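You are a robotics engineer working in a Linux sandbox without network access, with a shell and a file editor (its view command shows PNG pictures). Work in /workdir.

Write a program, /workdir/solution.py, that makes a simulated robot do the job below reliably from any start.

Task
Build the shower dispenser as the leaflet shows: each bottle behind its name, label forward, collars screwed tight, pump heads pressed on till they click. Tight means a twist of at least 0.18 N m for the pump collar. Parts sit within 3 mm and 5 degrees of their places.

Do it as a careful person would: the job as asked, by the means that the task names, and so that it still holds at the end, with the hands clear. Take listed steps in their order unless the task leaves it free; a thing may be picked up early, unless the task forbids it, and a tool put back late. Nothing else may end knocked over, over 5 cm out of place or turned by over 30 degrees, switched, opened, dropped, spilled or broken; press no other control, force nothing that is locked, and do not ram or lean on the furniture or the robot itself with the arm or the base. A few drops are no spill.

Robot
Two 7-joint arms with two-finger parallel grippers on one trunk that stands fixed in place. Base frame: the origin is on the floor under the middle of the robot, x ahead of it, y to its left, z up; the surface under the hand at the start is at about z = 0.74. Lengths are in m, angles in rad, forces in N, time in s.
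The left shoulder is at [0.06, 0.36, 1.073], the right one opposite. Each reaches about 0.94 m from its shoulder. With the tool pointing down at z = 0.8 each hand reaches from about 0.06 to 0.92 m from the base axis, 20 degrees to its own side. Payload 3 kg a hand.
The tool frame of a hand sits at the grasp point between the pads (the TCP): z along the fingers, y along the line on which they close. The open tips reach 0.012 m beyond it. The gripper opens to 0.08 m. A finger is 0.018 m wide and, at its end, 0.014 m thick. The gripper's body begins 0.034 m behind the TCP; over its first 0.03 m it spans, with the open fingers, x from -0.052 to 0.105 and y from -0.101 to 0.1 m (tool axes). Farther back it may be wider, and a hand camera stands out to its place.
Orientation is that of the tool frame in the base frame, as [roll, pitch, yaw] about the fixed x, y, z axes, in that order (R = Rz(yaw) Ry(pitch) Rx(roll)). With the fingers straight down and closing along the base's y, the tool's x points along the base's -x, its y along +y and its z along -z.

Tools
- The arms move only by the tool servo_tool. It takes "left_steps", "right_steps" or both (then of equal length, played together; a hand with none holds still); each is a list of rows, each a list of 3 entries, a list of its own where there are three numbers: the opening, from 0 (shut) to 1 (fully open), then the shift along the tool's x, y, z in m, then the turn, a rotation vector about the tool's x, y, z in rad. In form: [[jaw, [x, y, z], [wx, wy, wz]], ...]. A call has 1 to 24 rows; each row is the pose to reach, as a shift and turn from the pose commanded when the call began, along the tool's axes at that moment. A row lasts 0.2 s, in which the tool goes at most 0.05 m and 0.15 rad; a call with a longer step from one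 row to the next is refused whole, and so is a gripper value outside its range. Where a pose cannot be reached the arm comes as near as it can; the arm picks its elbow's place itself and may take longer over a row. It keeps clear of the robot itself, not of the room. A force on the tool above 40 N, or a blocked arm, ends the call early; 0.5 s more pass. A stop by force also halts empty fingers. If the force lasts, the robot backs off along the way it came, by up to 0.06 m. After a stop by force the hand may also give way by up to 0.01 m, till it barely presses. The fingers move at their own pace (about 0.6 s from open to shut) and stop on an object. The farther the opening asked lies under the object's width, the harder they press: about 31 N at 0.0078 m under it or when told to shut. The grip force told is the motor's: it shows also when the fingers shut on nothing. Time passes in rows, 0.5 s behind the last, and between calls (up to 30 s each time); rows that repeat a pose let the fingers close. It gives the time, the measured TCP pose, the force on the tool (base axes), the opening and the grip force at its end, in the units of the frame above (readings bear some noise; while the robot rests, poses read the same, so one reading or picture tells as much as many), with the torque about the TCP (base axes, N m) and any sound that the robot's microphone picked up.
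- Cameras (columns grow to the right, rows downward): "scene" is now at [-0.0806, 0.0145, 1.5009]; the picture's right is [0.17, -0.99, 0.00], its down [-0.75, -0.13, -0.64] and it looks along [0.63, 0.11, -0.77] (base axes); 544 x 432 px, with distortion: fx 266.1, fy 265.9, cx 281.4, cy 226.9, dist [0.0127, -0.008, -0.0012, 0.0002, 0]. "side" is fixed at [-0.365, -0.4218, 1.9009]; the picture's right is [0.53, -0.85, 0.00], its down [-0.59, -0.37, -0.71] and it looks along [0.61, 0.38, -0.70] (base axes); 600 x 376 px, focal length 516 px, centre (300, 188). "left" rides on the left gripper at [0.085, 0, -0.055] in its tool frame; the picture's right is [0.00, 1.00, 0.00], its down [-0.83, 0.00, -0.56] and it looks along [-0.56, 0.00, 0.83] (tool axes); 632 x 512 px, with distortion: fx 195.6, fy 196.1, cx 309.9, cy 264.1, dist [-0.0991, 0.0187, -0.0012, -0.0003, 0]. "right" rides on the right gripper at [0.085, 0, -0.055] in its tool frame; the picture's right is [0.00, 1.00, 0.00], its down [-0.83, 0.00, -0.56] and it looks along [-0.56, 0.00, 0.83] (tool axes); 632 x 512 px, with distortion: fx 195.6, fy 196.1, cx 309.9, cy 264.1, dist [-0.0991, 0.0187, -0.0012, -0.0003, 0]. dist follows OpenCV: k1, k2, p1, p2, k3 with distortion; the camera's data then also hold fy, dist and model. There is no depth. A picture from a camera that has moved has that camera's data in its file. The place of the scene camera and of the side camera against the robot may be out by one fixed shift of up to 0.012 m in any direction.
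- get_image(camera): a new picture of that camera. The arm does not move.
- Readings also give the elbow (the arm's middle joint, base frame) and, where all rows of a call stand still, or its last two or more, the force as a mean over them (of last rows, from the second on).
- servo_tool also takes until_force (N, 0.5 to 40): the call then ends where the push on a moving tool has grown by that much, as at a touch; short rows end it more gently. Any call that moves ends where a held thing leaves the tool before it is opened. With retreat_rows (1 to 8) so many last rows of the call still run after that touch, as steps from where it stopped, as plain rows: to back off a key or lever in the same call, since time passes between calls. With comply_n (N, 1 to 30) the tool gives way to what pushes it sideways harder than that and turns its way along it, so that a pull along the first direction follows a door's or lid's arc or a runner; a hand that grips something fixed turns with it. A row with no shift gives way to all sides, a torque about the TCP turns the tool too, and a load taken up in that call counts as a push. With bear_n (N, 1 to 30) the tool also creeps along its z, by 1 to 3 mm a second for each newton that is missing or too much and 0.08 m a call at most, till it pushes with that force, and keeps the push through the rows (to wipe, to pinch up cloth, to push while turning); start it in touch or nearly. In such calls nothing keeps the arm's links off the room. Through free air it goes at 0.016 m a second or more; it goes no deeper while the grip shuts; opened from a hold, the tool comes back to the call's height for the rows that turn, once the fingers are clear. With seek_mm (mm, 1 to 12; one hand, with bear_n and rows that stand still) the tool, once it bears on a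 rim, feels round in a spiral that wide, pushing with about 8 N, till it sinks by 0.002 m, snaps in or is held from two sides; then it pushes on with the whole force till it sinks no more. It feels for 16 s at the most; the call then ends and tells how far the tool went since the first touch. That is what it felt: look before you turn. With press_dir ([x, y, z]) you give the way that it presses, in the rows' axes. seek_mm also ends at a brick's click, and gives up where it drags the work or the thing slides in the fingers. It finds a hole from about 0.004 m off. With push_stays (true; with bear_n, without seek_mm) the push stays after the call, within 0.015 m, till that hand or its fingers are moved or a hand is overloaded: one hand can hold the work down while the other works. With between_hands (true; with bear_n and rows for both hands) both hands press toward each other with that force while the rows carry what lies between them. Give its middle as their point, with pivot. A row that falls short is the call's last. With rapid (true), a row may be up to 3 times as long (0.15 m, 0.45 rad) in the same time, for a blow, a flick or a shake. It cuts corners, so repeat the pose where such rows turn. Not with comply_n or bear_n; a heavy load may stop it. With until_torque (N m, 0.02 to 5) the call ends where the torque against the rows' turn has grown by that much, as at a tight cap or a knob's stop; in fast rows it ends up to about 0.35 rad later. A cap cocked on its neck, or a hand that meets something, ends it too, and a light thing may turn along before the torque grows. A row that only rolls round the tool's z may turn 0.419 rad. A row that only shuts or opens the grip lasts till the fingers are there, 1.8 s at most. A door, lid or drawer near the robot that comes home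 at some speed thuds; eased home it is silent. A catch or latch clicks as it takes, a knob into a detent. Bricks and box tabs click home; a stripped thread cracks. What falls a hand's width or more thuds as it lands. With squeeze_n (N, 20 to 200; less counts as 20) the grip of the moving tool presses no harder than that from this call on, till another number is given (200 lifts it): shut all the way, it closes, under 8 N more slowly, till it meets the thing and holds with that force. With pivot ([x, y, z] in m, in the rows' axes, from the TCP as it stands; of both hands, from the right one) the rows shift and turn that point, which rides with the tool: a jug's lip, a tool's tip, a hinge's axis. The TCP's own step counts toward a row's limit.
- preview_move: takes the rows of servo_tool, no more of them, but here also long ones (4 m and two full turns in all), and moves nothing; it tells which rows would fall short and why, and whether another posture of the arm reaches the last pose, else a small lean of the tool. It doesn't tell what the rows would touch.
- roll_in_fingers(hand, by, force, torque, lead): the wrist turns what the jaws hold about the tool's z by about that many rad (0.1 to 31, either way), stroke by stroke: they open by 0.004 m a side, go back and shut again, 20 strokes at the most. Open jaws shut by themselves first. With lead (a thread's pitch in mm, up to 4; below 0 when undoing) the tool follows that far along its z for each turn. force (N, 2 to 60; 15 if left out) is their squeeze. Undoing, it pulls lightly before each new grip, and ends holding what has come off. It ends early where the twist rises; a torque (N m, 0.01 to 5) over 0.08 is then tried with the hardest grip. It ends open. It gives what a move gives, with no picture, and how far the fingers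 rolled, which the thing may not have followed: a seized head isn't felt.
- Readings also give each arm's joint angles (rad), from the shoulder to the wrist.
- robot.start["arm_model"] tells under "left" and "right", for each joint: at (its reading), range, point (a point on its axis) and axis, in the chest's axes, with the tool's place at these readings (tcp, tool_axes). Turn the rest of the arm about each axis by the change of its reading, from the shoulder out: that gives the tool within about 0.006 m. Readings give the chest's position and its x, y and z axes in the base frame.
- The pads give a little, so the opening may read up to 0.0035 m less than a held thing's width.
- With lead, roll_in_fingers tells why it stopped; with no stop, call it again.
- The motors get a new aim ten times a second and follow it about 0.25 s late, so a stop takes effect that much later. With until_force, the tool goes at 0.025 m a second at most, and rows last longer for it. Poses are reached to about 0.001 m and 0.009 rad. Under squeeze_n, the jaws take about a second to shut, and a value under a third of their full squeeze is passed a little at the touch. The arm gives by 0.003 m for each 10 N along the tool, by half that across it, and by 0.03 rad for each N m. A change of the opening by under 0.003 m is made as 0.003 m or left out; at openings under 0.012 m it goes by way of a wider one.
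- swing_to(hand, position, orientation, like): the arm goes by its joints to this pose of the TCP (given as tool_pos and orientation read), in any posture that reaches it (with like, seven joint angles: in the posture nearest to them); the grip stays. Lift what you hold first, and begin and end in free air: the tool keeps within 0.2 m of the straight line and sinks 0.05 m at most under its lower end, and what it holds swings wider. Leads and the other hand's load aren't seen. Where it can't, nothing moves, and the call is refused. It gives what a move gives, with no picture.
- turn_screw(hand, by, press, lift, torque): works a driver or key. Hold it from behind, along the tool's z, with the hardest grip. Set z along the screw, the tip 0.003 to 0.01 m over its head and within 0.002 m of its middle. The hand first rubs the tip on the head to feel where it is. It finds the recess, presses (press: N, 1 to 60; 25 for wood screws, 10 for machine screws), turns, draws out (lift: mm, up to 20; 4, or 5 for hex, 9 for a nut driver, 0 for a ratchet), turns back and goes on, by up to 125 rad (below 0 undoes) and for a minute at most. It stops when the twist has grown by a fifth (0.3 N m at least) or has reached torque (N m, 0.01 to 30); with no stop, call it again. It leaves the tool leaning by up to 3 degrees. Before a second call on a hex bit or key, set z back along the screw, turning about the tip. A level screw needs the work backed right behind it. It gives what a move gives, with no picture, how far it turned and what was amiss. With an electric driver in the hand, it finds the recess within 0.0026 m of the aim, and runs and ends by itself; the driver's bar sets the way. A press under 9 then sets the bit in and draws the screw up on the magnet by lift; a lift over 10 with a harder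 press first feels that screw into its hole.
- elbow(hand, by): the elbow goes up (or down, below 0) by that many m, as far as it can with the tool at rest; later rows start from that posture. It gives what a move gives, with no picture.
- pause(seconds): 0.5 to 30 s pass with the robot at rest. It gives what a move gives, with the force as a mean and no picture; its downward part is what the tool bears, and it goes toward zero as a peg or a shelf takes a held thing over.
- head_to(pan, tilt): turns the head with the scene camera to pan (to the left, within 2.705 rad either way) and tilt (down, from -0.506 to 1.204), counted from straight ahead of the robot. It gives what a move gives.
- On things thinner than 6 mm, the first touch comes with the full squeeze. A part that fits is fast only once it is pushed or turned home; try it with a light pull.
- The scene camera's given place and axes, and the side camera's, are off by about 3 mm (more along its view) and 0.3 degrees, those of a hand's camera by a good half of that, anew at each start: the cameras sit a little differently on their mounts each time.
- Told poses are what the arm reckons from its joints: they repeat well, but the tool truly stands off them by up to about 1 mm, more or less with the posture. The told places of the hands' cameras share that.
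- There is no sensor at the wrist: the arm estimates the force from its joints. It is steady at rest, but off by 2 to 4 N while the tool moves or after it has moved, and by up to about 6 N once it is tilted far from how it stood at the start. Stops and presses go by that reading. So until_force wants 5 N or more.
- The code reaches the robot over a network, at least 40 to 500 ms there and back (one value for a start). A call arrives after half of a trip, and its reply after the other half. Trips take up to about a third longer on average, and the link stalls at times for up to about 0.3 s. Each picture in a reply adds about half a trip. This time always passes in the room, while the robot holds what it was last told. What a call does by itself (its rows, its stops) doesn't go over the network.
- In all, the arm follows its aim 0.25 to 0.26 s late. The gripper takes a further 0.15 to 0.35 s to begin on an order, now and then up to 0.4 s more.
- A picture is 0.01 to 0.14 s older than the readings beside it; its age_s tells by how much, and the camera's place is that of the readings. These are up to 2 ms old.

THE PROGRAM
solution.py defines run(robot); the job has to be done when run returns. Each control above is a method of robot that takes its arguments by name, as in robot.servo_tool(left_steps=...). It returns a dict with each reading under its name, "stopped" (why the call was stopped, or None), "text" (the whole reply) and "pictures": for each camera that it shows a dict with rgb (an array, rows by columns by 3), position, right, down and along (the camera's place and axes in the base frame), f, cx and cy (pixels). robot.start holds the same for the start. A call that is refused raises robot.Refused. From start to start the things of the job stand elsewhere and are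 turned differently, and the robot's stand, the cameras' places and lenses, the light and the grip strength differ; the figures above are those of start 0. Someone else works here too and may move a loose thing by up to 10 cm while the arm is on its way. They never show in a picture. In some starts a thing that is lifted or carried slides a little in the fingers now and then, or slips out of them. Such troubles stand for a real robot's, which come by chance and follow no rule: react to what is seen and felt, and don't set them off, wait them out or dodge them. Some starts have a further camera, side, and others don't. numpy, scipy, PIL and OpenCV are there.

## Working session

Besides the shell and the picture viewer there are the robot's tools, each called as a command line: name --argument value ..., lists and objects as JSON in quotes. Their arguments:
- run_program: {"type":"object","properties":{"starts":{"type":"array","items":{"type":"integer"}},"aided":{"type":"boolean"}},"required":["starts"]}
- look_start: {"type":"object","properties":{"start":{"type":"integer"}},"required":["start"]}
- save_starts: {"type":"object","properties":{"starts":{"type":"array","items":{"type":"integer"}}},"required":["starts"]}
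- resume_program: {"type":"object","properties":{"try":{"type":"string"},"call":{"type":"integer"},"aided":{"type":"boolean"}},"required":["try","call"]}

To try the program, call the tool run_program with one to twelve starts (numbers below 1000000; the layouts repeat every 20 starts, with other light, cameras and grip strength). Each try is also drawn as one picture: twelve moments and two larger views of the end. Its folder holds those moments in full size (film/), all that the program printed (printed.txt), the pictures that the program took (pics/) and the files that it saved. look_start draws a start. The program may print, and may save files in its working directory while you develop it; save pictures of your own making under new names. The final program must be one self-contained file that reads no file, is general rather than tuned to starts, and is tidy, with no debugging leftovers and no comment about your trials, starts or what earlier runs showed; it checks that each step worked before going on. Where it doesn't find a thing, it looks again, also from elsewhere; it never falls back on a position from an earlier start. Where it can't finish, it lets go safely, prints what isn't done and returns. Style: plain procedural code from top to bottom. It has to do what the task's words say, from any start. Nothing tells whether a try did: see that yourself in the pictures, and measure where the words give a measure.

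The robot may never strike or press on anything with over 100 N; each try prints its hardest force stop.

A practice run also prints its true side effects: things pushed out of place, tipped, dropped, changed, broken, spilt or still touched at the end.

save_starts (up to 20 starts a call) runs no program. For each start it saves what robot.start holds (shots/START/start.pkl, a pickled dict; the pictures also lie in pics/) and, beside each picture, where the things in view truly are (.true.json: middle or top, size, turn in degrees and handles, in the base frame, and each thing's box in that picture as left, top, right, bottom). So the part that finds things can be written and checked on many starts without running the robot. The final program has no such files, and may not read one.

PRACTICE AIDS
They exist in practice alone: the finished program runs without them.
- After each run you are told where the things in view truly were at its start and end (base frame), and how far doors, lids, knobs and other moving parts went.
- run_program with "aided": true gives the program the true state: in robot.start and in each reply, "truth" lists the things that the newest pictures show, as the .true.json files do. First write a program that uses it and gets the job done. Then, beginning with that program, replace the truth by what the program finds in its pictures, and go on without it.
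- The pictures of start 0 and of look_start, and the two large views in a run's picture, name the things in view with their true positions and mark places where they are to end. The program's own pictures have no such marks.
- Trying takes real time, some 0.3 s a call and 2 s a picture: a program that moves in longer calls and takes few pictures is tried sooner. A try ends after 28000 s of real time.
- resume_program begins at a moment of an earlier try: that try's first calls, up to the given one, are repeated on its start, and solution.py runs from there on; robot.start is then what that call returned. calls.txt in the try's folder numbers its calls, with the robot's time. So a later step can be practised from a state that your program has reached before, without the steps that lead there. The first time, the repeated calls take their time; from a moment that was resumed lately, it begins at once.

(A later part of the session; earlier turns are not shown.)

```bash
cd /workdir && cat src/d_parts.py src/e_plan.py
```

```text
# ---------------------------------------------------------------- the parts in pictures

SURE = 0.42


def redness(P, views, blockers):
    """How much redder than green the pictures are at these points."""
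    seen = np.log(np.vstack([colours(view, P)[in_sight(P, view, blockers)] for view in views] + [np.ones((1, 3))]) + 1)
    return np.median(seen[:, 0] - seen[:, 1])


def bottle_hue(pose, views, blockers):
    """The redness of a bottle beside its label, against that of the grey board."""
    bare = np.vstack([grid(span(0.012, 0.012), [-0.0235, 0.0235], np.arange(0.015, 0.09, 0.015)),
                      grid([-0.0195, 0.0195], span(0.016, 0.008), [0.008, 0.088]),
                      grid([-0.014, 0.014], [-0.018, 0.018], [0.0956])])
    board = apply(world.kit, grid(np.arange(-0.17, 0.12, 0.02), span(0.32, 0.02), [0]))
    blockers = blockers + placed(SHAPES['bottle']['solids'], pose)
    return redness(apply(pose, bare), views, blockers) - redness(board, views, blockers)


def read_label(bottle, view):
    """Weighs which broad face bears the print, and turns the bottle's frame to have it at -x."""
    eye = apply(inv(bottle.pose), camera_of(view)[:3, 3]) - [0, 0, 0.058]
    side = np.sign(eye[0])
    facing = (abs(eye[0]) - 0.019) / norm(eye)
    face = apply(bottle.pose, grid([side * 0.019], span(0.014, 0.002), np.arange(0.022, 0.089, 0.002)))
    seen = in_sight(face, view, blockers_for(bottle)).reshape(15, -1)
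    count = seen.sum(0)
    shade = np.log(colours(view, face) + 10).reshape(15, -1, 3)
    profile = (shade * seen[..., None]).sum(0) / np.maximum(count, 1)[:, None]
    usable = np.minimum(np.minimum(count[4:], count[2:-2]), count[:-4]) >= 8
    if facing < 0.25 or usable.sum() < 15:
        return
    print_marks = norm(profile[4:] - 2 * profile[2:-2] + profile[:-4], axis=1)[usable].mean()
    bottle.label_weight -= side * facing * np.clip(np.log(print_marks / 0.045), -1, 1)
    if bottle.label_weight < 0:
        bottle.pose = bottle.pose @ spin(z=np.pi)
        bottle.label_weight *= -1


def fit_resting(thing, pose, views, schedule=FINE, height=0.0001):
    """Fits a part that stands or lies still near pose."""
    shape = SHAPES[thing.kind]
    lean = 0.03 if lean_of(pose) > 10 * DEG or thing.kind == 'bar' else 0.004
    if lean > 0.01:
        height = max(height, 0.001)
    middle = apply(pose, shape['edges'][:, :3].mean(0))
    return fit(shape, pose, views, blockers_for(thing), shift(*middle),
               [0.004, 0.004, height, lean, lean, 0.2], schedule)


def fit_any_turn(thing, pose, views):
    """Fits a resting part near pose; a pump head's thin spout is sought all round it."""
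    fits = [fit_resting(thing, pose, views, COARSE)]
    if thing.kind == 'head':
        spot = fits[0][0][:3, 3]
        turns = [spin(z=yaw) for yaw in span(180 * DEG, 5 * DEG)]
        fits += [fit_resting(thing, guess, views) for guess in search(SHAPES['head'], turns, spot[None], views, 1, 0)]
    return max(fits, key=lambda f: f[1])


def overlaps(thing, pose):
    """Whether the part at pose would take up the room of another."""
    core = np.vstack([apply(middle, grid(*[span(0.6, 0.3)] * 3) * half)
                      for _, middle, half in placed(SHAPES[thing.kind]['solids'], pose)])
    return any((np.abs(apply(inv(middle), core)) < 0.7 * half).all(1).any()
               for _, middle, half in solids_of(t for t in world.things if t is not thing))


def recognise(thing, guesses, views):
    """Gives the part the guessed pose that the pictures bear out best, if any."""
    best = (SURE, None)
    for guess in guesses:
        pose, support, shown = fit_resting(thing, guess, views, COARSE)
        if support <= best[0] or shown < 0.55 or overlaps(thing, pose):
            continue
        if thing.hue is not None:
            hue = bottle_hue(pose, views, blockers_for(thing))
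            if any(t.pose is None and abs(t.hue - hue) < abs(thing.hue - hue) for t in of_kind('bottle')):
                continue
        best = (support, pose)
    if best[1] is not None:
        thing.pose = fit_any_turn(thing, best[1], views)[0]
    return thing.pose is not None


def ground(P, margin=0.0):
    """The height of the board, or of the table beside it, under points."""
    _, middle, half = BOARD['solids'][0]
    on_board = (np.abs(apply(inv(world.kit @ middle), P))[:, :2] < half[:2] + margin).all(1)
    return world.kit[2, 3] - 2 * half[2] * ~on_board


def ground_spots(centre, reach):
    """A fine grid of the free places on the board and the table round a point."""
    spots = apply(world.kit, grid(np.arange(-0.28, 0.22, 0.004), span(0.48, 0.004), [0]))
    spots[:, 2] = ground(spots)
    for _, middle, half in placed([RACK], world.kit) + placed(CADDY['solids'], world.caddy):
        spots = spots[(np.abs(apply(inv(middle), spots))[:, :2] > half[:2]).any(1)]
    return spots[norm(spots[:, :2] - centre[:2], axis=1) < reach]


def guesses_on_ground(kind, rests, views, centre, reach):
    """The likeliest poses of a part in one of the given rests, turned any way."""
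    upright = len(rests) == 1 and lean_of(rests[0]) == 0
    step = {'bar': 4, 'collar': 360}.get(kind, 15 if upright else 8)
    yaws = np.arange(0, 180 if upright and kind in ('bar', 'bottle') else 360, step) * DEG
    spots = ground_spots(centre, reach)
    if not len(spots):
        return []
    return [pose for rest in rests
            for pose in search(SHAPES[kind], [spin(z=yaw) @ rest for yaw in yaws], spots, views, 8, 0.012)]


def locate(things, views, centre, reach):
    """Looks for parts of one kind where they are kept, then on the ground within reach of centre."""
    kind = things[0].kind
    for rests in [None] + RESTS[kind]:
        missing = [t for t in things if t.pose is None]
        if not missing:
            break
        if rests is None:
            guesses = [world.kit @ store for store in STORES.get(kind, [])]
        else:
            guesses = guesses_on_ground(kind, rests, views, centre, reach)
        for thing in missing:
            if recognise(thing, guesses, views) and kind == 'bottle':
                thing.label_weight = 0
                for view in views:
                    read_label(thing, view)


def fit_seated(thing, seat, views):
    """The pose and support of a part that should rest on its seat, or has stuck on its way there."""
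    spots = seat[:3, 3] + grid(span(0.002, 0.001), span(0.002, 0.001), np.arange(-0.007, 0.025, 0.001))
    guesses = search(SHAPES[thing.kind], [shift(*-seat[:3, 3]) @ seat], spots, views, 3, 0.002)
    height = {'bottle': 0.0005, 'pump': 0.0005}.get(thing.kind, 0.001)
    fits = [fit_resting(thing, guess, views, height=height) for guess in [seat] + guesses]
    return max(fits, key=lambda f: f[1] + 0.04 * (f is fits[0]))[:2]


def grip_frame(tool, pose):
    """A frame on the part's axis between the pads: y along their closing line, z along the axis."""
    y, axis = tool[:3, 1], pose[:3, 2]
    x = np.cross(y, axis) / norm(np.cross(y, axis))
    frame = shift(*(pose[:3, 3] + axis * ((tool[:3, 3] - pose[:3, 3]) @ axis)))
    frame[:3, :3] = np.array([x, y, np.cross(x, y)]).T
    return frame


def fit_held(thing, view):
    """The pose of the part in the fingers: as it was gripped, unless a slid one fits clearly better."""
    shape, blockers = SHAPES[thing.kind], blockers_for(thing)
    frame = grip_frame(view['tool'], thing.pose)
    swivels = thing.kind in ('bottle', 'head')
    gripped = fit(shape, thing.pose, [view], blockers, frame,
                  [0.0004, 0.0002, 0.0002, 0.006, 0.006, 0.05 if swivels else 0.003])
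    about_grip = [shift(*-frame[:3, 3]) @ frame @ spin(y=pitch) @ spin(z=yaw) @ inv(frame) @ thing.pose
                  for pitch in span(21 * DEG, 3 * DEG) for yaw in span(30 * DEG * swivels, 6 * DEG)]
    spots = apply(frame, grid(span(0.007, 0.001), [0], np.arange(-0.011, 0.004, 0.001)))
    slid = max((fit(shape, guess, [view], blockers, grip_frame(view['tool'], guess),
                    [0.002, 0.0003, 0.002, 0.008, 0.06, 0.1 if swivels else 0.003])
                for guess in [thing.pose] + search(shape, about_grip, spots, [view], 3, 0.002)),
               key=lambda f: f[1])
    pose, support, _ = slid if slid[1] > gripped[1] + 0.06 else gripped
    if support < 0.33:
        raise Trouble(f'the {thing.kind} is not seen in the fingers')
    return pose


# ---------------------------------------------------------------- reach, room and grasps

NO_WAY = SimpleNamespace(cost=np.inf)


def shoulder(hand):
    return np.array([0.06, 0.36 * SIDE[hand], 1.073])


def bearing(hand, point):
    x, y, _ = point - shoulder(hand)
    return np.arctan2(y, x)


def easy_yaw(hand, point):
    """The hand's turn that leaves the last joint in the middle of its range."""
    return bearing(hand, point) - SIDE[hand] * 45 * DEG


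def hand_pose(point, yaw, tilt=0.0):
    """Fingers down; at yaw 0 they close along y, with the camera on the robot's side."""
    return shift(*point) @ spin(z=yaw) @ spin(y=tilt) @ DOWN


def split(hand, T):
    """Position, yaw and lean of a tool pose, such that blending them keeps the wrist in its range."""
    axis = np.cross([0, 0, -1], T[:3, 2])
    lean = axis * np.arctan2(norm(axis), -T[2, 2]) / max(norm(axis), 1e-12)
    easy = easy_yaw(hand, T[:3, 3])
    yaw = easy + wrap(yaw_of(spin(*-lean) @ T @ DOWN) - easy)
    return np.r_[T[:3, 3], yaw, apply(spin(z=-yaw), lean)[:2]]


def join(v):
    return shift(*v[:3]) @ spin(z=v[3]) @ spin(v[4], v[5]) @ DOWN


def wrist_of(T):
    return T[:3, 3] - 0.207 * T[:3, 2]


def stretch(hand, T):
    """The distance from the shoulder to the wrist's middle joint that a tool pose asks for."""
    d = wrist_of(T) - shoulder(hand)
    along = d @ T[:3, 2]
    return np.hypot(np.sqrt(d @ d - along * along) - 0.088, along)


def within_reach(hand, T):
    """The pose, drawn level toward the shoulder if it lies beyond the arm's reach."""
    while stretch(hand, T) > 0.709:
        T = shift(*apply(spin(z=bearing(hand, T[:3, 3])), np.array([-0.003, 0, 0]))) @ T
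    return T


def arm_cost(hand, T, lift):
    """How awkward a tool pose, and the same pose lifted, is for the arm with its elbow up."""
    reach = max(stretch(hand, T), stretch(hand, shift(z=lift) @ T))
    heading = bearing(hand, wrist_of(T))
    out, _, up = apply(spin(z=-heading), wrist_of(T) - shoulder(hand))
    forward, sideways, down = apply(spin(z=-heading), T[:3, 2])
    # A hand in line with the forearm can lean sideways only if the elbow swings far out.
    bend = (np.arctan2(out - 0.088, -up) - np.arctan2(forward, -down)
            - np.interp(stretch(hand, T), (0.3, 0.5, 0.7), (1.16, 0.92, 0.45)))
    roll = SIDE[hand] * (split(hand, T)[3] - heading)
    wound = abs(roll + 45 * DEG) + 0.7 * abs(sideways)
    # The elbow also swings outward as the wrist winds up; the arm has to stay over the work place.
    ahead = np.interp(out, (0.5, 0.8), (0.12, 0.29))
    elbow = 0.36 + ahead * SIDE[hand] * np.sin(heading) + max(0, 0.02 - 0.033 * roll) * np.cos(heading)
    room = SIDE[hand] * world.kit[1, 3] + 0.415
    if (reach > 0.707 or wound > 138 * DEG or bend < -0.2 or abs(sideways) > 0.1 + max(0, bend)
            or elbow > max(0.35, room + 0.03) or SIDE[hand] * wrist_of(T)[1] > room + 0.05):
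        return np.inf
    return (150 * max(0, reach - 0.69) + 4 * max(0, wound - 110 * DEG) + 50 * max(0, elbow - room)
            + 0.2 * abs(roll + 0.4) + abs(sideways))


def obstacles(thing):
    """All else as upright prisms: frame, half lengths, corner radius and top."""
    prisms = []
    for is_round, T, half in blockers_for(thing) + placed([LEAFLET], world.kit):
        longest = T[:3, np.argmax(half * norm(T[:2, :3], axis=0))]
        frame = shift(*T[:3, 3]) @ spin(z=np.arctan2(longest[1], longest[0]))
        a, b, c = np.abs(frame[:3, :3].T @ T[:3, :3]) @ half
        radius = min(a, b) if is_round and abs(T[2, 2]) > 0.9 else 0
        prisms.append((frame, a - radius, b - radius, radius, T[2, 3] + c))
    return prisms


def clearance(P, prisms):
    """The least gap, up to 0.03 m, between points and prisms; a gap in height counts threefold."""
    least, low, centre = 0.03, P[:, 2].min(), P[:, :2].mean(0)
    for frame, a, b, radius, top in prisms:
        if top > low - least / 3 and np.hypot(*(frame[:2, 3] - centre)) < 0.2 + a + b:
            near = P[P[:, 2] < top + least / 3]
            x, y = np.abs((near[:, :2] - frame[:2, 3]) @ frame[:2, :2]).T
            aside = np.hypot(np.maximum(x - a, 0), np.maximum(y - b, 0)) - radius
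            least = min(least, np.maximum(aside, 3 * (near[:, 2] - top)).min())
    return least


def pose_cost(hand, T, points, prisms, lift=0.0):
    """How awkward a tool pose is: endless where the arm can't take it or the hand has no room."""
    upright = T[2, 2] < -np.cos(56 * DEG) and abs(T[2, 1]) < np.sin(14 * DEG)
    cost = arm_cost(hand, T, lift) if upright else np.inf
    if np.isinf(cost):
        return cost
    P = apply(T, points)
    gap, heights = clearance(P, prisms), P[:, 2] - ground(P, 0.003)
    if gap < 0.002 or heights.min() < 0.0008 or heights[:len(PALM)].min() < 0.004:
        return np.inf
    return cost + 400 * max(0, 0.012 - gap)


def ceiling(thing):
    """A height at which a foot or finger passes over everything else."""
    return max(prism[-1] for prism in obstacles(thing)[:-1]) + 0.015


@lru_cache(maxsize=None)
def hold_pose(tip, yaw, tilt):
    """The tool pose in a part's frame with the finger tips at the given height on it; angles in degrees."""
    height = tip + 0.007 * np.cos(tilt * DEG) + 0.009 * abs(np.sin(tilt * DEG))
    return hand_pose((0, 0, height), yaw * DEG, tilt * DEG) @ shift(z=-0.005)


def has_fallen(thing):
    return bool(lean_of(thing.pose) > 30 * DEG)


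def fouls_itself(kind, hold):
    """Whether the palm would meet the very part that the fingers hold."""
    P = apply(hold, PALM)
    return any((np.abs(apply(inv(middle), P)) < half + 0.002).all(1).any()
               for _, middle, half in SHAPES[kind]['solids'])


def plan_grasp(thing, goal, alike):
    """The easiest way to take a part and set it down at goal, or at goal turned by one of alike.
    Where room is short the hand leans, or stands aside so that one finger draws the part in."""
    prisms, top = obstacles(thing), ceiling(thing)
    grips = KINDS[thing.kind].grips + BODY_GRIPS * (thing.kind == 'bottle' and has_fallen(thing))
    small = thing.kind in ('collar', 'head')
    asides = (0, -0.01, 0.01, -0.018, 0.018) if small else (0,)
    hands = [h for h in HANDS if (inv(world.kit) @ thing.pose)[1, 3] * SIDE[h] > -0.1]
    leans = np.array([lean_of(thing.pose), lean_of(goal)]) / DEG
    options = sorted((norm(leans - abs(tilt)) / 14 + 200 * abs(aside) + min(i, 1), hand, i, tilt, aside)
                     for hand, i, tilt, aside in product(hands, range(len(grips)), range(-125, 126, 5), asides)
                     if np.abs(leans - abs(tilt)).max() < 57 and (i or abs(tilt) <= 90))
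    best = NO_WAY
    for base, hand, i, tilt, aside in options:
        if base > best.cost - 0.5:
            break
        tip, width, ways = grips[i]
        if i and fouls_itself(thing.kind, hold_pose(tip, ways[0], tilt)):
            continue
        opening = width + (0.01 + 2 * abs(aside) if aside else 0.016 if small else 0.024)
        wide, narrow = hand_points(opening), hand_points(width + 0.01)
        puts = {}
        for way in ways:
            take = hold_pose(tip, way, tilt) @ shift(y=aside)
            cost = base + pose_cost(hand, thing.pose @ take, wide, prisms, top - thing.pose[2, 3])
            for turn in alike if cost < best.cost else ():
                yaw = (way + turn) % 360
                if yaw not in puts:
                    puts[yaw] = pose_cost(hand, goal @ hold_pose(tip, yaw, tilt), narrow, prisms, top - goal[2, 3])
                total = cost + puts[yaw] + 0.3 * abs(wrap(yaw_of(thing.pose) - yaw_of(goal) - turn * DEG))
                if total < best.cost:
                    best = SimpleNamespace(cost=total, hand=hand, take=take, width=width, opening=opening,
                                           goal=goal @ spin(z=turn * DEG))
    return best


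def free_places(thing, rest, yaws):
    """Where on the board a part has room in the given rest, the places nearest to it first."""
    prisms, edges = obstacles(thing), SHAPES[thing.kind]['edges'][::3, :3]
    spots = apply(world.kit, grid(np.arange(-0.15, 0.1, 0.045), span(0.3, 0.05), [0]))
    for spot, yaw in product(sorted(spots, key=lambda p: norm(p - thing.pose[:3, 3])), yaws):
        place = shift(*spot) @ spin(z=yaw) @ rest
        P = apply(place, edges)
        if clearance(P, prisms) > 0.02 and ground(P).min() == world.kit[2, 3]:
            yield place


def plan_via(thing, places, goal):
    """The easiest among the first few ways to set a part down at one of places,
    from where it can be taken on to goal or, with none given, be stood up."""
    start, alike = thing.pose, KINDS[thing.kind].alike

    def ways():
        for place in places:
            thing.pose = place
            if goal is None:
                onward = plan_grasp(thing, shift(*place[:2, 3], world.kit[2, 3]), ANY)
            else:
                onward = plan_grasp(thing, goal, alike)
            thing.pose = start
            grasp = NO_WAY if onward is NO_WAY else plan_grasp(thing, place, alike)
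            if grasp is not NO_WAY:
                grasp.cost += onward.cost
                yield grasp

    return min(islice(ways(), 25), key=lambda grasp: grasp.cost, default=NO_WAY)


def plan_relay(thing, goal):
    """A move to a free place from which a part can be taken on to goal; or, for one that has fallen
    over, to where it lies better."""
    if plan_grasp(thing, thing.pose, [0]) is NO_WAY:
        raise Trouble(f'there is no room to take the {thing.kind}')
    yaws = yaw_of(goal) + span(160 * DEG, 40 * DEG)
    if thing.kind in STORES:
        places = [world.kit @ store for store in STORES[thing.kind] if not overlaps(thing, world.kit @ store)]
    else:
        places = islice(free_places(thing, np.eye(4), [0] if thing.kind == 'collar' else yaws), 90)
    grasp = plan_via(thing, places, goal)
    if grasp is NO_WAY and has_fallen(thing):
        turn = 90 * round(np.arctan2(thing.pose[2, 1], -thing.pose[2, 0]) / (90 * DEG))
        rest = toppled(thing.kind, turn, 90 if thing.kind == 'bottle' else 82.5)
        grasp = plan_via(thing, free_places(thing, rest, yaws), None if thing.kind == 'bottle' else goal)
    if grasp is NO_WAY:
        raise Trouble(f'there is no way to take the {thing.kind}')
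    return grasp


def viewpoint(hand, point, yaw):
    """A tool pose in easy reach from which the camera looks down on a point of the board."""
    inward = shoulder(hand) + [0.4, -0.2 * SIDE[hand], 0] - point
    inward = np.r_[inward[:2] / norm(inward[:2]), 0]
    above = np.r_[point[:2], world.kit[2, 3] + 0.2]
    options = [(hand_pose(above + pull * inward, yaw + turn), 20 * pull + 2 * abs(turn))
               for pull in np.arange(0, 0.35, 0.03) for turn in span(60 * DEG, 20 * DEG)]
    points, prisms = hand_points(0.08), obstacles(None)
    return min(options, key=lambda option: option[1] + pose_cost(hand, option[0], points, prisms))[0]


def plan_strokes(collar):
    """The hand with the widest free arc round a collar, and that arc's ends."""
    point, prisms = np.r_[collar.pose[:2, 3], world.kit[2, 3] + 0.127], obstacles(collar)
    points, best = hand_points(0.042), (-np.inf,)
    for hand in HANDS:
        bonus = 0.5 * (hand == world.busy) - 100 * max(0, stretch(hand, hand_pose(point, 0)) - 0.69)
        low = None
        for yaw in easy_yaw(hand, point) + span(120 * DEG, 5 * DEG):
            T = hand_pose(point, yaw)
            if np.isinf(pose_cost(hand, T, points, prisms, 0.05)) or clearance(apply(T, points), prisms) < 0.0035:
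                low = None
                continue
            low = yaw if low is None else low
            if 30 * DEG < yaw - low < 202 * DEG:
                best = max(best, (yaw - low + bonus, hand, low, yaw))
    if len(best) == 1:
        raise Trouble('there is no room to turn a collar')
    return best[1:]


def plan_press(point):
    """The hand and the pose with which the shut fingers come straight down on a point most easily,
    the camera standing well to one side."""
    points, prisms = hand_points(0), obstacles(None)
    cost, hand, yaw = min((pose_cost(hand, hand_pose(point, yaw), points, prisms, 0.04) + 3 * abs(abs(yaw) - 1.2)
                           + 0.7 * (hand != world.busy), hand, yaw)
                          for hand in HANDS for yaw in span(90 * DEG, 10 * DEG))
    if np.isinf(cost):
        raise Trouble('a pump head is out of reach')
    return hand, hand_pose(point, yaw)
```

```bash
cd /workdir && cat src/f_move.py
```

```text
# ---------------------------------------------------------------- moving and looking

def reading(hand, name):
    return world.reply[f'{hand}_{name}']


def tool_pose(hand):
    """The measured tool pose, with the correction from the hand's last picture."""
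    T = shift(*reading(hand, 'tool_pos'))
    T[:3, :3] = Rotation.from_euler('xyz', reading(hand, 'orientation')).as_matrix()
    return world.correction[hand] @ T


def servo(hand, poses, opening=None, **options):
    """One call of rows; tells whether it ended at a touch that was asked for."""
    if opening is not None:
        world.opening[hand] = min(opening, 0.08)
    steps = [untwist(inv(world.aim[hand]) @ T) for T in poses]
    rows = [[float(world.opening[hand] / 0.08), d[:3].tolist(), d[3:].tolist()] for d in steps]
    world.reply = world.robot.servo_tool(**{f'{hand}_steps': rows}, **options)
    world.fast |= any(sound in str(world.reply.get('heard')) for sound in ('snap', 'click'))
    stopped = world.reply['stopped']
    short = any('out of reach' in name for name in world.reply)
    world.aim[hand] = tool_pose(hand) if stopped or short else poses[-1]
    if stopped and 'asked' not in stopped:
        raise Trouble(stopped)
    miss = untwist(inv(world.aim[hand]) @ poses[-1])
    if not stopped and (norm(miss[:3]) > 0.008 or norm(miss[3:]) > 0.06):
        raise Trouble('the arm does not reach')
    return bool(stopped)


def move(hand, T, opening=None, step=0.045, **options):
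    """Goes straight to T in rows of at most step; tells whether a touch ended it."""
    while True:
        start = split(hand, world.aim[hand])
        d = split(hand, T) - start
        turn = 0.4 if np.abs(d[[0, 1, 2, 4, 5]]).max() < 1e-6 else min(0.14, 4.5 * step + 0.01)
        n = int(max(norm(d[:3]) / step, (abs(d[3]) + norm(d[4:])) / turn)) + 1
        touched = servo(hand, [join(start + d * (i + 1) / n) for i in range(min(n, 24))], opening, **options)
        if touched or n <= 24:
            return touched


def rise(hand, by, step=0.045):
    move(hand, shift(z=by) @ world.aim[hand], step=step)


def set_jaws(hand, opening, **options):
    servo(hand, [world.aim[hand]], opening, **options)


def wait(seconds):
    world.reply = world.robot.pause(seconds=seconds)


def keep_elbow_up(hand):
    """Brings back an elbow that has swung to the side, where it could meet the walls."""
    heading = bearing(hand, wrist_of(world.aim[hand]))
    if abs(apply(spin(z=-heading), reading(hand, 'elbow') - shoulder(hand))[1]) > 0.06:
        world.reply = world.robot.elbow(hand=hand, by=0.2)


def travel(hand, T, opening=None):
    """Goes up, over everything on the board, and down to T; more slowly with a part in hand,
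    and in short legs where the hand changes its lean."""
    points = hand_points(0.08)
    if world.held:
        points = np.vstack([points, apply(world.in_hand, SHAPES[world.held.kind]['edges'][:, :3])])
    hang = max(-(points @ pose[2, :3]).min() for pose in (world.aim[hand], T))
    height = max(ceiling(world.held) + hang, T[2, 3])
    lift, cruise = (0.016, 0.03) if world.held else (0.045, 0.045)
    if world.aim[hand][2, 3] < height - 0.002:
        move(hand, within_reach(hand, shift(z=height - world.aim[hand][2, 3]) @ world.aim[hand]), step=lift)
    start, end = split(hand, world.aim[hand]), split(hand, shift(z=height - T[2, 3]) @ T)
    for waypoint in np.linspace(start, end, 2 + int(norm((end - start)[4:]) / (20 * DEG)))[1:]:
        move(hand, within_reach(hand, join(waypoint)), opening, cruise)
        keep_elbow_up(hand)
    if norm((world.aim[hand] - T)[:3, 3]) > 0.0005:
        move(hand, within_reach(hand, T), step=cruise)


def park(hand):
    travel(hand, world.kit @ hand_pose((-0.15, 0.28 * SIDE[hand], 0.3), 0))


def use(hand):
    """Only one hand is over the work at a time."""
    if world.busy not in (None, hand):
        park(world.busy)
    world.busy = hand


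def snapshot(hand):
    """A picture from the hand at rest, placed by the arm's readings."""
    wait(0.7)
    picture = world.robot.get_image(camera=hand)['pictures'][hand]
    world.aim[hand] = tool_pose(hand)
    world.mount.setdefault(hand, inv(world.aim[hand]) @ camera_pose(picture))
    return make_view(picture, hand, world.aim[hand], reading(hand, 'opening'))


def look(hand):
    """A picture placed by the kit in it, which also corrects the hand's own place."""
    world.correction[hand] = world.bias[hand]
    view = snapshot(hand)
    if world.held:
        world.held.pose = view['tool'] @ world.in_hand
    world.correction[hand] = align(view) @ world.bias[hand]
    world.aim[hand] = view['tool']
    if world.held:
        world.held.pose = view['tool'] @ world.in_hand
    return view


def look_at_caddy(hand):
    """A picture from over the caddy, and how the caddy has shifted since it was last seen."""
    for _ in range(2):
        view = look(hand)
        change = follow_caddy(view)
        if change is not None:
            return view, change
        rise(hand, 0.04, 0.016)
    raise Trouble('the caddy is not to be seen')


def views_from(hand, places, take=look):
    """Pictures from over each (point, yaw)."""
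    use(hand)
    views = []
    for point, yaw in places:
        travel(hand, viewpoint(hand, point, yaw), 0.08)
        views.append(take(hand))
    return views
```

```bash
cd /workdir && cat src/g_steps.py
```

```text
# ---------------------------------------------------------------- finding everything

def overview(hand):
    """Places from which a hand sees its half of the board from two sides."""
    return [(apply(world.kit, np.array([x, y * SIDE[hand], 0])), yaw_of(world.kit) + yaw * SIDE[hand] * DEG)
            for x, y, yaw in ((-0.08, 0.05, 0), (-0.03, 0.23, 0), (0, 0.23, -90))]


def find_work_place():
    """Finds the kit and calibrates both cameras on it; gives the pictures taken for that."""
    for x in (None, 0.4, 0.55):
        for hand in HANDS if x else ():
            move(hand, hand_pose((x, 0.22 * SIDE[hand], 1.08), 0))
        world.kit = world.caddy = find_kit([snapshot(hand) for hand in HANDS])
        if world.kit is not None:
            break
    else:
        raise Trouble('the kit is not to be seen')
    park('left')
    views = []
    for hand, kit_sigma in (('right', 0.005), ('left', 0.001)):
        own = views_from(hand, overview(hand), snapshot)
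        kit = calibrate(hand, own, kit_sigma)
        if not views:
            world.kit = world.caddy = kit
        world.bias[hand] = world.kit @ inv(kit)
        views += own
    for view in views:
        view['tool'] = world.bias[view['hand']] @ view['tool']
        align(view)
    return views


def survey():
    """Finds all parts; gives the bottle for each slot, by the colours of bottles and name plates."""
    views = find_work_place()
    for kind in KINDS:
        locate(of_kind(kind), views, apply(world.kit, np.array([-0.03, 0, 0])), 0.38)
    find_missing()
    plates = [apply(world.caddy, grid([-0.0312], y + span(0.024, 0.002), np.arange(0.009, 0.022, 0.002)))
              for y in SLOTS]
    order = np.argsort([redness(plate, views, solids_of(world.things)) for plate in plates])
    for bottle in of_kind('bottle'):
        bottle.hue = bottle_hue(bottle.pose, views, blockers_for(bottle))
    return dict(zip(order, sorted(of_kind('bottle'), key=lambda t: t.hue)))


def lose(thing, point):
    thing.pose, thing.last_seen = None, point.copy()


def drop_stale(views, point):
    """Forgets the places of the loose parts round a point that the pictures show to be empty."""
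    for thing in world.things:
        if thing.pose is not None and thing.slot is None and norm((thing.pose[:3, 3] - point)[:2]) < 0.2:
            _, support, shown = fit_resting(thing, thing.pose, views)
            if support < 0.25 and shown > 0.8:
                lose(thing, thing.pose[:3, 3])


def look_round(thing):
    """Looks for a part round the place where it was last seen."""
    point = thing.last_seen
    side = (inv(world.kit) @ shift(*point))[1, 3]
    hand = world.busy if abs(side) < 0.1 else 'left' if side > 0 else 'right'
    views = views_from(hand, [(point, easy_yaw(hand, point) + SIDE[hand] * turn * DEG) for turn in (50, -40)])
    drop_stale(views, point)
    if thing.seat is not None and norm((thing.seat[:3, 3] - point)[:2]) < 0.03:
        thing.pose, support = fit_seated(thing, thing.seat, views)
        if support < SURE or not is_near(thing, thing.seat, 0.025):
            thing.pose = None
    locate([thing], views, point, 0.17)


def find_missing():
    """Looks for parts that are not where they were: round their last place, then everywhere."""
    for thing in world.things:
        if thing.pose is None and thing.last_seen is not None:
            look_round(thing)
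    for far_side in (False, True):
        if all(t.pose is not None for t in world.things):
            return
        views = []
        for hand in sorted(HANDS, key=lambda h: h != world.busy):
            places = overview(hand)
            if far_side:
                places = [(point + [0.09, 0, 0], yaw - SIDE[hand] * 60 * DEG) for point, yaw in places]
            views += views_from(hand, places)
        for kind in KINDS:
            locate(of_kind(kind), views, world.kit[:3, 3], 0.55)
    for thing in world.things:
        if thing.pose is None:
            raise Trouble(f'a {thing.kind} is not to be found')


def check_loose_parts(view, thing):
    """Follows the part to be taken, and makes sure that it and those round it are still there."""
    start = thing.pose
    thing.pose, support, _ = fit_any_turn(thing, start, [view])
    if support < 0.38:
        lose(thing, start[:3, 3])
    drop_stale([view], start[:3, 3])
    if any(t.pose is None for t in world.things):
        raise Trouble('a part has been moved')
    if thing.kind == 'bottle':
        read_label(thing, view)
    change = untwist(inv(start) @ thing.pose)
    if norm(change[:3]) > 0.004 or norm(change[3:]) > 8 * DEG:
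        raise Trouble(f'the {thing.kind} is not quite where it was')


def make_sure_of_label(bottle):
    """Looks squarely at the broad faces of a standing bottle till it is clear which has the label."""
    hand = 'left' if (inv(world.kit) @ bottle.pose)[1, 3] > -0.1 else 'right'
    easy = easy_yaw(hand, bottle.pose[:3, 3])
    for yaw in sorted(yaw_of(bottle.pose) + np.array([0, np.pi]), key=lambda yaw: abs(wrap(yaw - easy))):
        if bottle.label_weight < 0.5:
            point = bottle.pose[:3, 3] - 0.07 * np.array([np.cos(yaw), np.sin(yaw), 0])
            read_label(bottle, views_from(hand, [(point, yaw)])[0])


# ---------------------------------------------------------------- taking and setting down

def holds(hand):
    return reading(hand, 'grip_force') > 5 and -0.005 < reading(hand, 'opening') - world.width < 0.003


def pick(thing, grasp):
    hand = grasp.hand
    use(hand)
    travel(hand, shift(z=0.05) @ thing.pose @ grasp.take, grasp.opening)
    above = look(hand)
    check_loose_parts(above, thing)
    if move(hand, thing.pose @ grasp.take, until_force=8):
        if world.aim[hand][2, 3] - (thing.pose @ grasp.take)[2, 3] > 0.002:
            raise Trouble(f'the hand met something on its way to the {thing.kind}')
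    view = snapshot(hand)
    pose, _, _ = fit_resting(thing, thing.pose, [above, view], height=0.0005)
    if fit_resting(thing, pose, [view], FINE[-1:])[1] < 0.28 or norm((pose - thing.pose)[:3, 3]) > 0.004:
        raise Trouble(f'the {thing.kind} is not between the fingers')
    world.width = grasp.width
    set_jaws(hand, 0, squeeze_n=200)
    if not holds(hand):
        raise Trouble(f'the fingers did not close on the {thing.kind}')
    # The fingers draw the part to their middle.
    aside = (inv(view['tool']) @ grip_frame(view['tool'], pose))[1, 3]
    world.held, world.in_hand = thing, shift(y=-aside) @ inv(view['tool']) @ pose
    world.origin = thing.pose = view['tool'] @ world.in_hand
    world.fast = False


def seat_over(base, goal, view):
    """The goal, moved over the top of the part underneath as the picture shows that."""
    shape = SHAPES[base.kind]
    top = shift(z=shape['edges'][:, 2].max())
    pose, support, _ = fit(shape, base.pose, [view], blockers_for(base), base.pose @ top,
                           [0.001, 0.001, 0.0001, 0.006, 0.006, 0.01])
    if support > 0.3:
        base.pose = pose
    return shift(*(base.pose @ top - goal)[:2, 3]) @ goal


def line_up(thing, hand, goal, base, height):
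    """Brings the held part over its goal and measures both; gives the goal as seen."""
    for _ in range(3):
        move(hand, shift(z=height) @ goal @ inv(world.in_hand), step=0.02)
        if not holds(hand):
            raise Trouble(f'the {thing.kind} has left the fingers')
        view, shifted = look_at_caddy(hand) if thing.seat is not None else (look(hand), np.eye(4))
        if norm((shifted @ goal - goal)[:3, 3]) > 0.01:
            raise Trouble('the caddy has been moved')
        goal = shifted @ goal
        thing.pose = fit_held(thing, view)
        change = untwist(inv(view['tool'] @ world.in_hand) @ thing.pose)
        world.in_hand = inv(view['tool']) @ thing.pose
        if base:
            goal = seat_over(base, goal, view)
        if norm(change[:3]) < 0.002 and norm(change[3:]) < 3 * DEG:
            break
    return goal


def press_down(hand, depth):
    """A firm, slow push straight down."""
    move(hand, shift(z=-depth) @ world.aim[hand], step=0.001, until_force=28)


def is_fast(hand):
    """Whether the held head is on its stem: it has clicked, or the collar under it follows a short pull."""
    if not world.fast:
        start = world.aim[hand]
        collar = min(of_kind('collar'), key=lambda t: norm((t.pose - start)[:2, 3]))
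        rise(hand, 0.008, 0.003)
        pose, _ = fit_seated(collar, collar.pose, [snapshot(hand)])
        world.fast = pose[2, 3] - collar.pose[2, 3] > 0.003
        move(hand, start, step=0.003)
    return world.fast


def clicks_on(hand, went_in):
    """Presses the held head home, unless it stands on the stem's rim; tells whether it has taken hold."""
    if not (went_in or is_fast(hand)):
        return False
    press_down(hand, 0.02)
    return is_fast(hand)


def lower(thing, hand, goal, base):
    """Carries the held part to its goal and lets it down till it rests there.
    Where it catches on a rim, it tries again a little to each side."""
    kind = KINDS[thing.kind]
    high = max(kind.above, ceiling(thing) - goal[2, 3])
    travel(hand, shift(z=high) @ goal @ inv(world.in_hand))
    if high > kind.above + 0.005:
        goal = line_up(thing, hand, goal, base, high)
    for aside in 0.0012 * np.array([(0, 0), (-1, 0), (1, 0), (0, -1), (0, 1)]):
        goal = line_up(thing, hand, goal, base, kind.above)
        seated = shift(*world.aim[hand][:2, :2] @ aside) @ goal @ inv(world.in_hand)
        move(hand, shift(z=kind.above - 0.002) @ seated)
        move(hand, shift(z=-0.004) @ seated, until_force=8)
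        went_in = world.aim[hand][2, 3] - seated[2, 3] < kind.slack
        if thing.kind == 'head' and base:
            went_in = clicks_on(hand, went_in)
        if went_in:
            return goal
        rise(hand, seated[2, 3] + kind.above - world.aim[hand][2, 3], 0.016)
    raise Trouble(f'the {thing.kind} does not go in')


def let_go(hand):
    thing = world.held
    thing.pose = tool_pose(hand) @ world.in_hand
    set_jaws(hand, world.width + 0.01)
    world.held = None
    rise(hand, 0.05, 0.025)


def see_at(thing, seat, view):
    """Measures a part that should now rest at seat or a little over it."""
    thing.pose, support = fit_seated(thing, seat, [view])
    if support < 0.36:
        lose(thing, seat[:3, 3])
        raise Trouble(f'the {thing.kind} is not where it was put')
    if thing.kind == 'bottle':
        read_label(thing, view)
    if thing.kind == 'head':
        thing.pose = fit_any_turn(thing, thing.pose, [view])[0]


def seat_of(kind, slot):
    return world.caddy @ shift(0, SLOTS[slot], KINDS[kind].seat)


def is_near(thing, goal, height):
    d = thing.pose[:3, 3] - goal[:3, 3]
    return norm(d[:2]) < 0.0035 and -0.007 < d[2] < height


def faces(thing, goal):
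    turned = min(abs(wrap(yaw_of(thing.pose) - yaw_of(goal) - turn * DEG)) for turn in KINDS[thing.kind].alike)
    return turned < 3.5 * DEG and lean_of(thing.pose) < 4 * DEG


def free_hand():
    """Puts back what is still held, unless it is a head on its stem, and opens the fingers."""
    hand, thing = world.busy, world.held
    wait(1.0)
    world.aim[hand] = tool_pose(hand)
    if thing and holds(hand):
        back = (thing.seat if world.fast and thing.seat is not None else world.origin) @ inv(world.in_hand)
        if norm((world.aim[hand] - back)[:2, 3]) > 0.01:
            travel(hand, shift(z=KINDS[thing.kind].above) @ back)
        drop = max(0, (world.aim[hand] - back)[2, 3] + 0.002)
        move(hand, shift(z=-drop) @ world.aim[hand], until_force=8)
        let_go(hand)
    elif thing:
        world.held = None
        lose(thing, world.aim[hand][:3, 3])
    if world.opening[hand] == 0:
        set_jaws(hand, reading(hand, 'opening') + 0.01)


def regain():
    """After trouble: frees the hand, looks for what is missing, and checks the caddy's place."""
    for tries_left in (2, 1, 0):
        try:
            free_hand()
            find_missing()
            travel(world.busy, viewpoint(world.busy, world.caddy[:3, 3], yaw_of(world.caddy)))
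            look_at_caddy(world.busy)
            return
        except Trouble:
            if not tries_left:
                raise


def persist(step, *arguments):
    """Repeats a step till it tells that it is done, clearing up after any trouble."""
    reason = 'a part does not come to sit in its place'
    for _ in range(18):
        try:
            if step(*arguments):
                return
        except Trouble as error:
            reason = str(error)
            regain()
    raise Trouble(reason)


def bring(thing, slot, base):
    """Takes a part to its seat, or to a place from which it can be taken there."""
    thing.seat = seat_of(thing.kind, slot)
    fallen = thing.kind == 'bottle' and has_fallen(thing)
    if thing.kind == 'bottle' and not fallen:
        make_sure_of_label(thing)
    grasp = NO_WAY if fallen else plan_grasp(thing, thing.seat, KINDS[thing.kind].alike)
    if grasp is NO_WAY:
        grasp, thing.seat, base = plan_relay(thing, thing.seat), None, None
    pick(thing, grasp)
    goal = lower(thing, grasp.hand, grasp.goal, base)
    let_go(grasp.hand)
    see_at(thing, goal, look(grasp.hand))


def install(thing, slot, base=None):
    """One try at putting a part in its place; tells whether it sits there."""
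    def sits():
        seat = seat_of(thing.kind, slot)
        return is_near(thing, seat, 0.002) and faces(thing, seat)

    if thing.kind == 'head':
        if not is_near(thing, seat_of('head', slot), 0.012):
            bring(thing, slot, base)
        elif not faces(thing, world.caddy):
            turn_spout(thing)
        if is_near(thing, seat_of('head', slot), 0.012):
            press_home(thing)
    elif not sits():
        bring(thing, slot, base)
    if sits():
        thing.slot = slot
    return thing.slot is not None


def turn_spout(head):
    """Turns a head on its stem till the spout points to the front."""
    turn = spin(z=wrap(yaw_of(world.caddy) - yaw_of(head.pose)))
    grasp = plan_grasp(head, head.pose @ turn, [0])
    if grasp is NO_WAY:
        raise Trouble('there is no way to turn a pump head')
    pick(head, grasp)
    move(grasp.hand, head.pose @ turn @ inv(world.in_hand), step=0.01)
    let_go(grasp.hand)


def press_home(head):
    """Presses on a head's top with the shut fingers, which seats it fully and sets it straight.
    Then looks at it from the side, where its spout stands out against the bar."""
    hand, touch = plan_press(head.pose[:3, 3] + [0, 0, 0.034])
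    use(hand)
    travel(hand, touch, 0)
    press_down(hand, 0.024)
    move(hand, shift(z=0.02) @ touch)
    set_jaws(hand, 0.06)
    see_at(head, shift(*head.pose[:3, 3]) @ spin(z=yaw_of(world.caddy)), look(hand))


# ---------------------------------------------------------------- screwing

def stroke(hand, point, low, high, squeeze):
    """One turn of the collar to the right, ended gently; gives the twist that it then holds against."""
    move(hand, hand_pose(point, high), 0.042)
    set_jaws(hand, 0, squeeze_n=squeeze)
    if not 0.029 < reading(hand, 'opening') < 0.037:
        raise Trouble('the fingers did not close on the collar')
    unloaded = reading(hand, 'wrist_torque')[2]
    sink = 0.0005 + PITCH * (high - low) / (2 * np.pi)
    move(hand, hand_pose(point - [0, 0, sink], low + 7 * DEG), until_torque=0.28)
    for _ in range(4):
        servo(hand, [world.aim[hand] @ spin(z=turn * DEG) for turn in (3.5, 7)])
        loaded = reading(hand, 'wrist_torque')[2]
        if loaded - unloaded > 0.3 or split(hand, world.aim[hand])[3] < low + 7 * DEG:
            break
    set_jaws(hand, 0.042, squeeze_n=200)
    return loaded - reading(hand, 'wrist_torque')[2]


def screw(collar):
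    """Turns a collar down till two strokes in a row show well over the twist that is asked;
    tells whether it is then down on its neck."""
    hand, low, high = plan_strokes(collar)
    use(hand)
    height = world.kit[2, 3] + 0.13
    travel(hand, hand_pose((*collar.pose[:2, 3], height + 0.045), high), 0.046)
    view, _ = look_at_caddy(hand)
    see_at(collar, collar.pose, view)
    point = np.r_[collar.pose[:2, 3], height]
    move(hand, hand_pose(point + [0, 0, 0.035], high), step=0.02)
    if move(hand, hand_pose(point, high), until_force=8) and world.aim[hand][2, 3] > height + 0.002:
        raise Trouble('the hand met something on its way to the collar')
    twists = [0, 0]
    while min(twists[-2:]) < 0.22 or sum(twists[-2:]) < 0.6:
        if (len(twists) - 6) * (high - low) > 1000 * DEG:
            raise Trouble('a collar does not get tight')
        twists.append(stroke(hand, point, low, high, 25 + 2 * sum(0.13 < t < 0.3 for t in twists)))
    rise(hand, 0.045)
    view, _ = look_at_caddy(hand)
    seat = shift(*collar.pose[:2, 3], world.kit[2, 3] + SCREWED_SEAT)
    see_at(collar, seat, view)
    return is_near(collar, seat, 0.002)


# ---------------------------------------------------------------- the job

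def in_slot(kind, slot):
    return next(t for t in of_kind(kind) if t.slot == slot)


def install_bottles(bottles):
    """One try with the next bottle, one that has fallen over last; tells whether all are in."""
    slot = min((slot for slot in range(3) if bottles[slot].slot is None), key=lambda s: has_fallen(bottles[s]))
    install(bottles[slot], slot)
    return all(bottle.slot is not None for bottle in bottles.values())


def install_any(kind, slot, under):
    """One try with the loose part of a kind that is at the slot already, or is the easiest to bring."""
    seat = seat_of(kind, slot)
    thing = min((t for t in of_kind(kind) if t.slot is None),
                key=lambda t: -1 if is_near(t, seat, 0.03) else plan_grasp(t, seat, KINDS[kind].alike).cost)
    return install(thing, slot, in_slot(under, slot))


def build(undone):
    persist(install_bottles, survey())
    undone.remove('bottles')
    persist(install, of_kind('bar')[0], 1)
    undone.remove('locking bar')
    for slot in (2, 1, 0):
        persist(install_any, 'pump', slot, 'bottle')
    undone.remove('pumps')
    for slot in (2, 1, 0):
        persist(install_any, 'collar', slot, 'pump')
        persist(screw, in_slot('collar', slot))
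    undone.remove('collars')
    for slot in (2, 1, 0):
        persist(install_any, 'head', slot, 'pump')
    undone.remove('pump heads')


def stand_clear():
    """Takes the working hand away from the work, empty."""
    if world.busy:
        free_hand()
        park(world.busy)


def run(robot):
    kinds = ['bar'] + ['bottle', 'pump', 'collar', 'head'] * 3
    vars(world).update(robot=robot, reply=robot.start, kit=None, busy=None, held=None, fast=False,
                       mount={}, bias={}, correction={hand: np.eye(4) for hand in HANDS}, opening={hand: 0.08 for hand in HANDS},
                       things=[SimpleNamespace(kind=kind, pose=None, last_seen=None, seat=None, slot=None,
                                               hue=None, label_weight=0.0) for kind in kinds])
    world.aim = {hand: tool_pose(hand) for hand in HANDS}
    undone = ['bottles', 'locking bar', 'pumps', 'collars', 'pump heads']
    try:
        build(undone)
    except (Trouble, robot.Refused) as error:
        print(f'Stopped: {error}. Not done: {", ".join(undone)}.')
    try:
        stand_clear()
    except (Trouble, robot.Refused) as error:
        print(f'The hand is not clear of the work: {error}.')
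    if not undone:
        print('The dispenser is built.')
```

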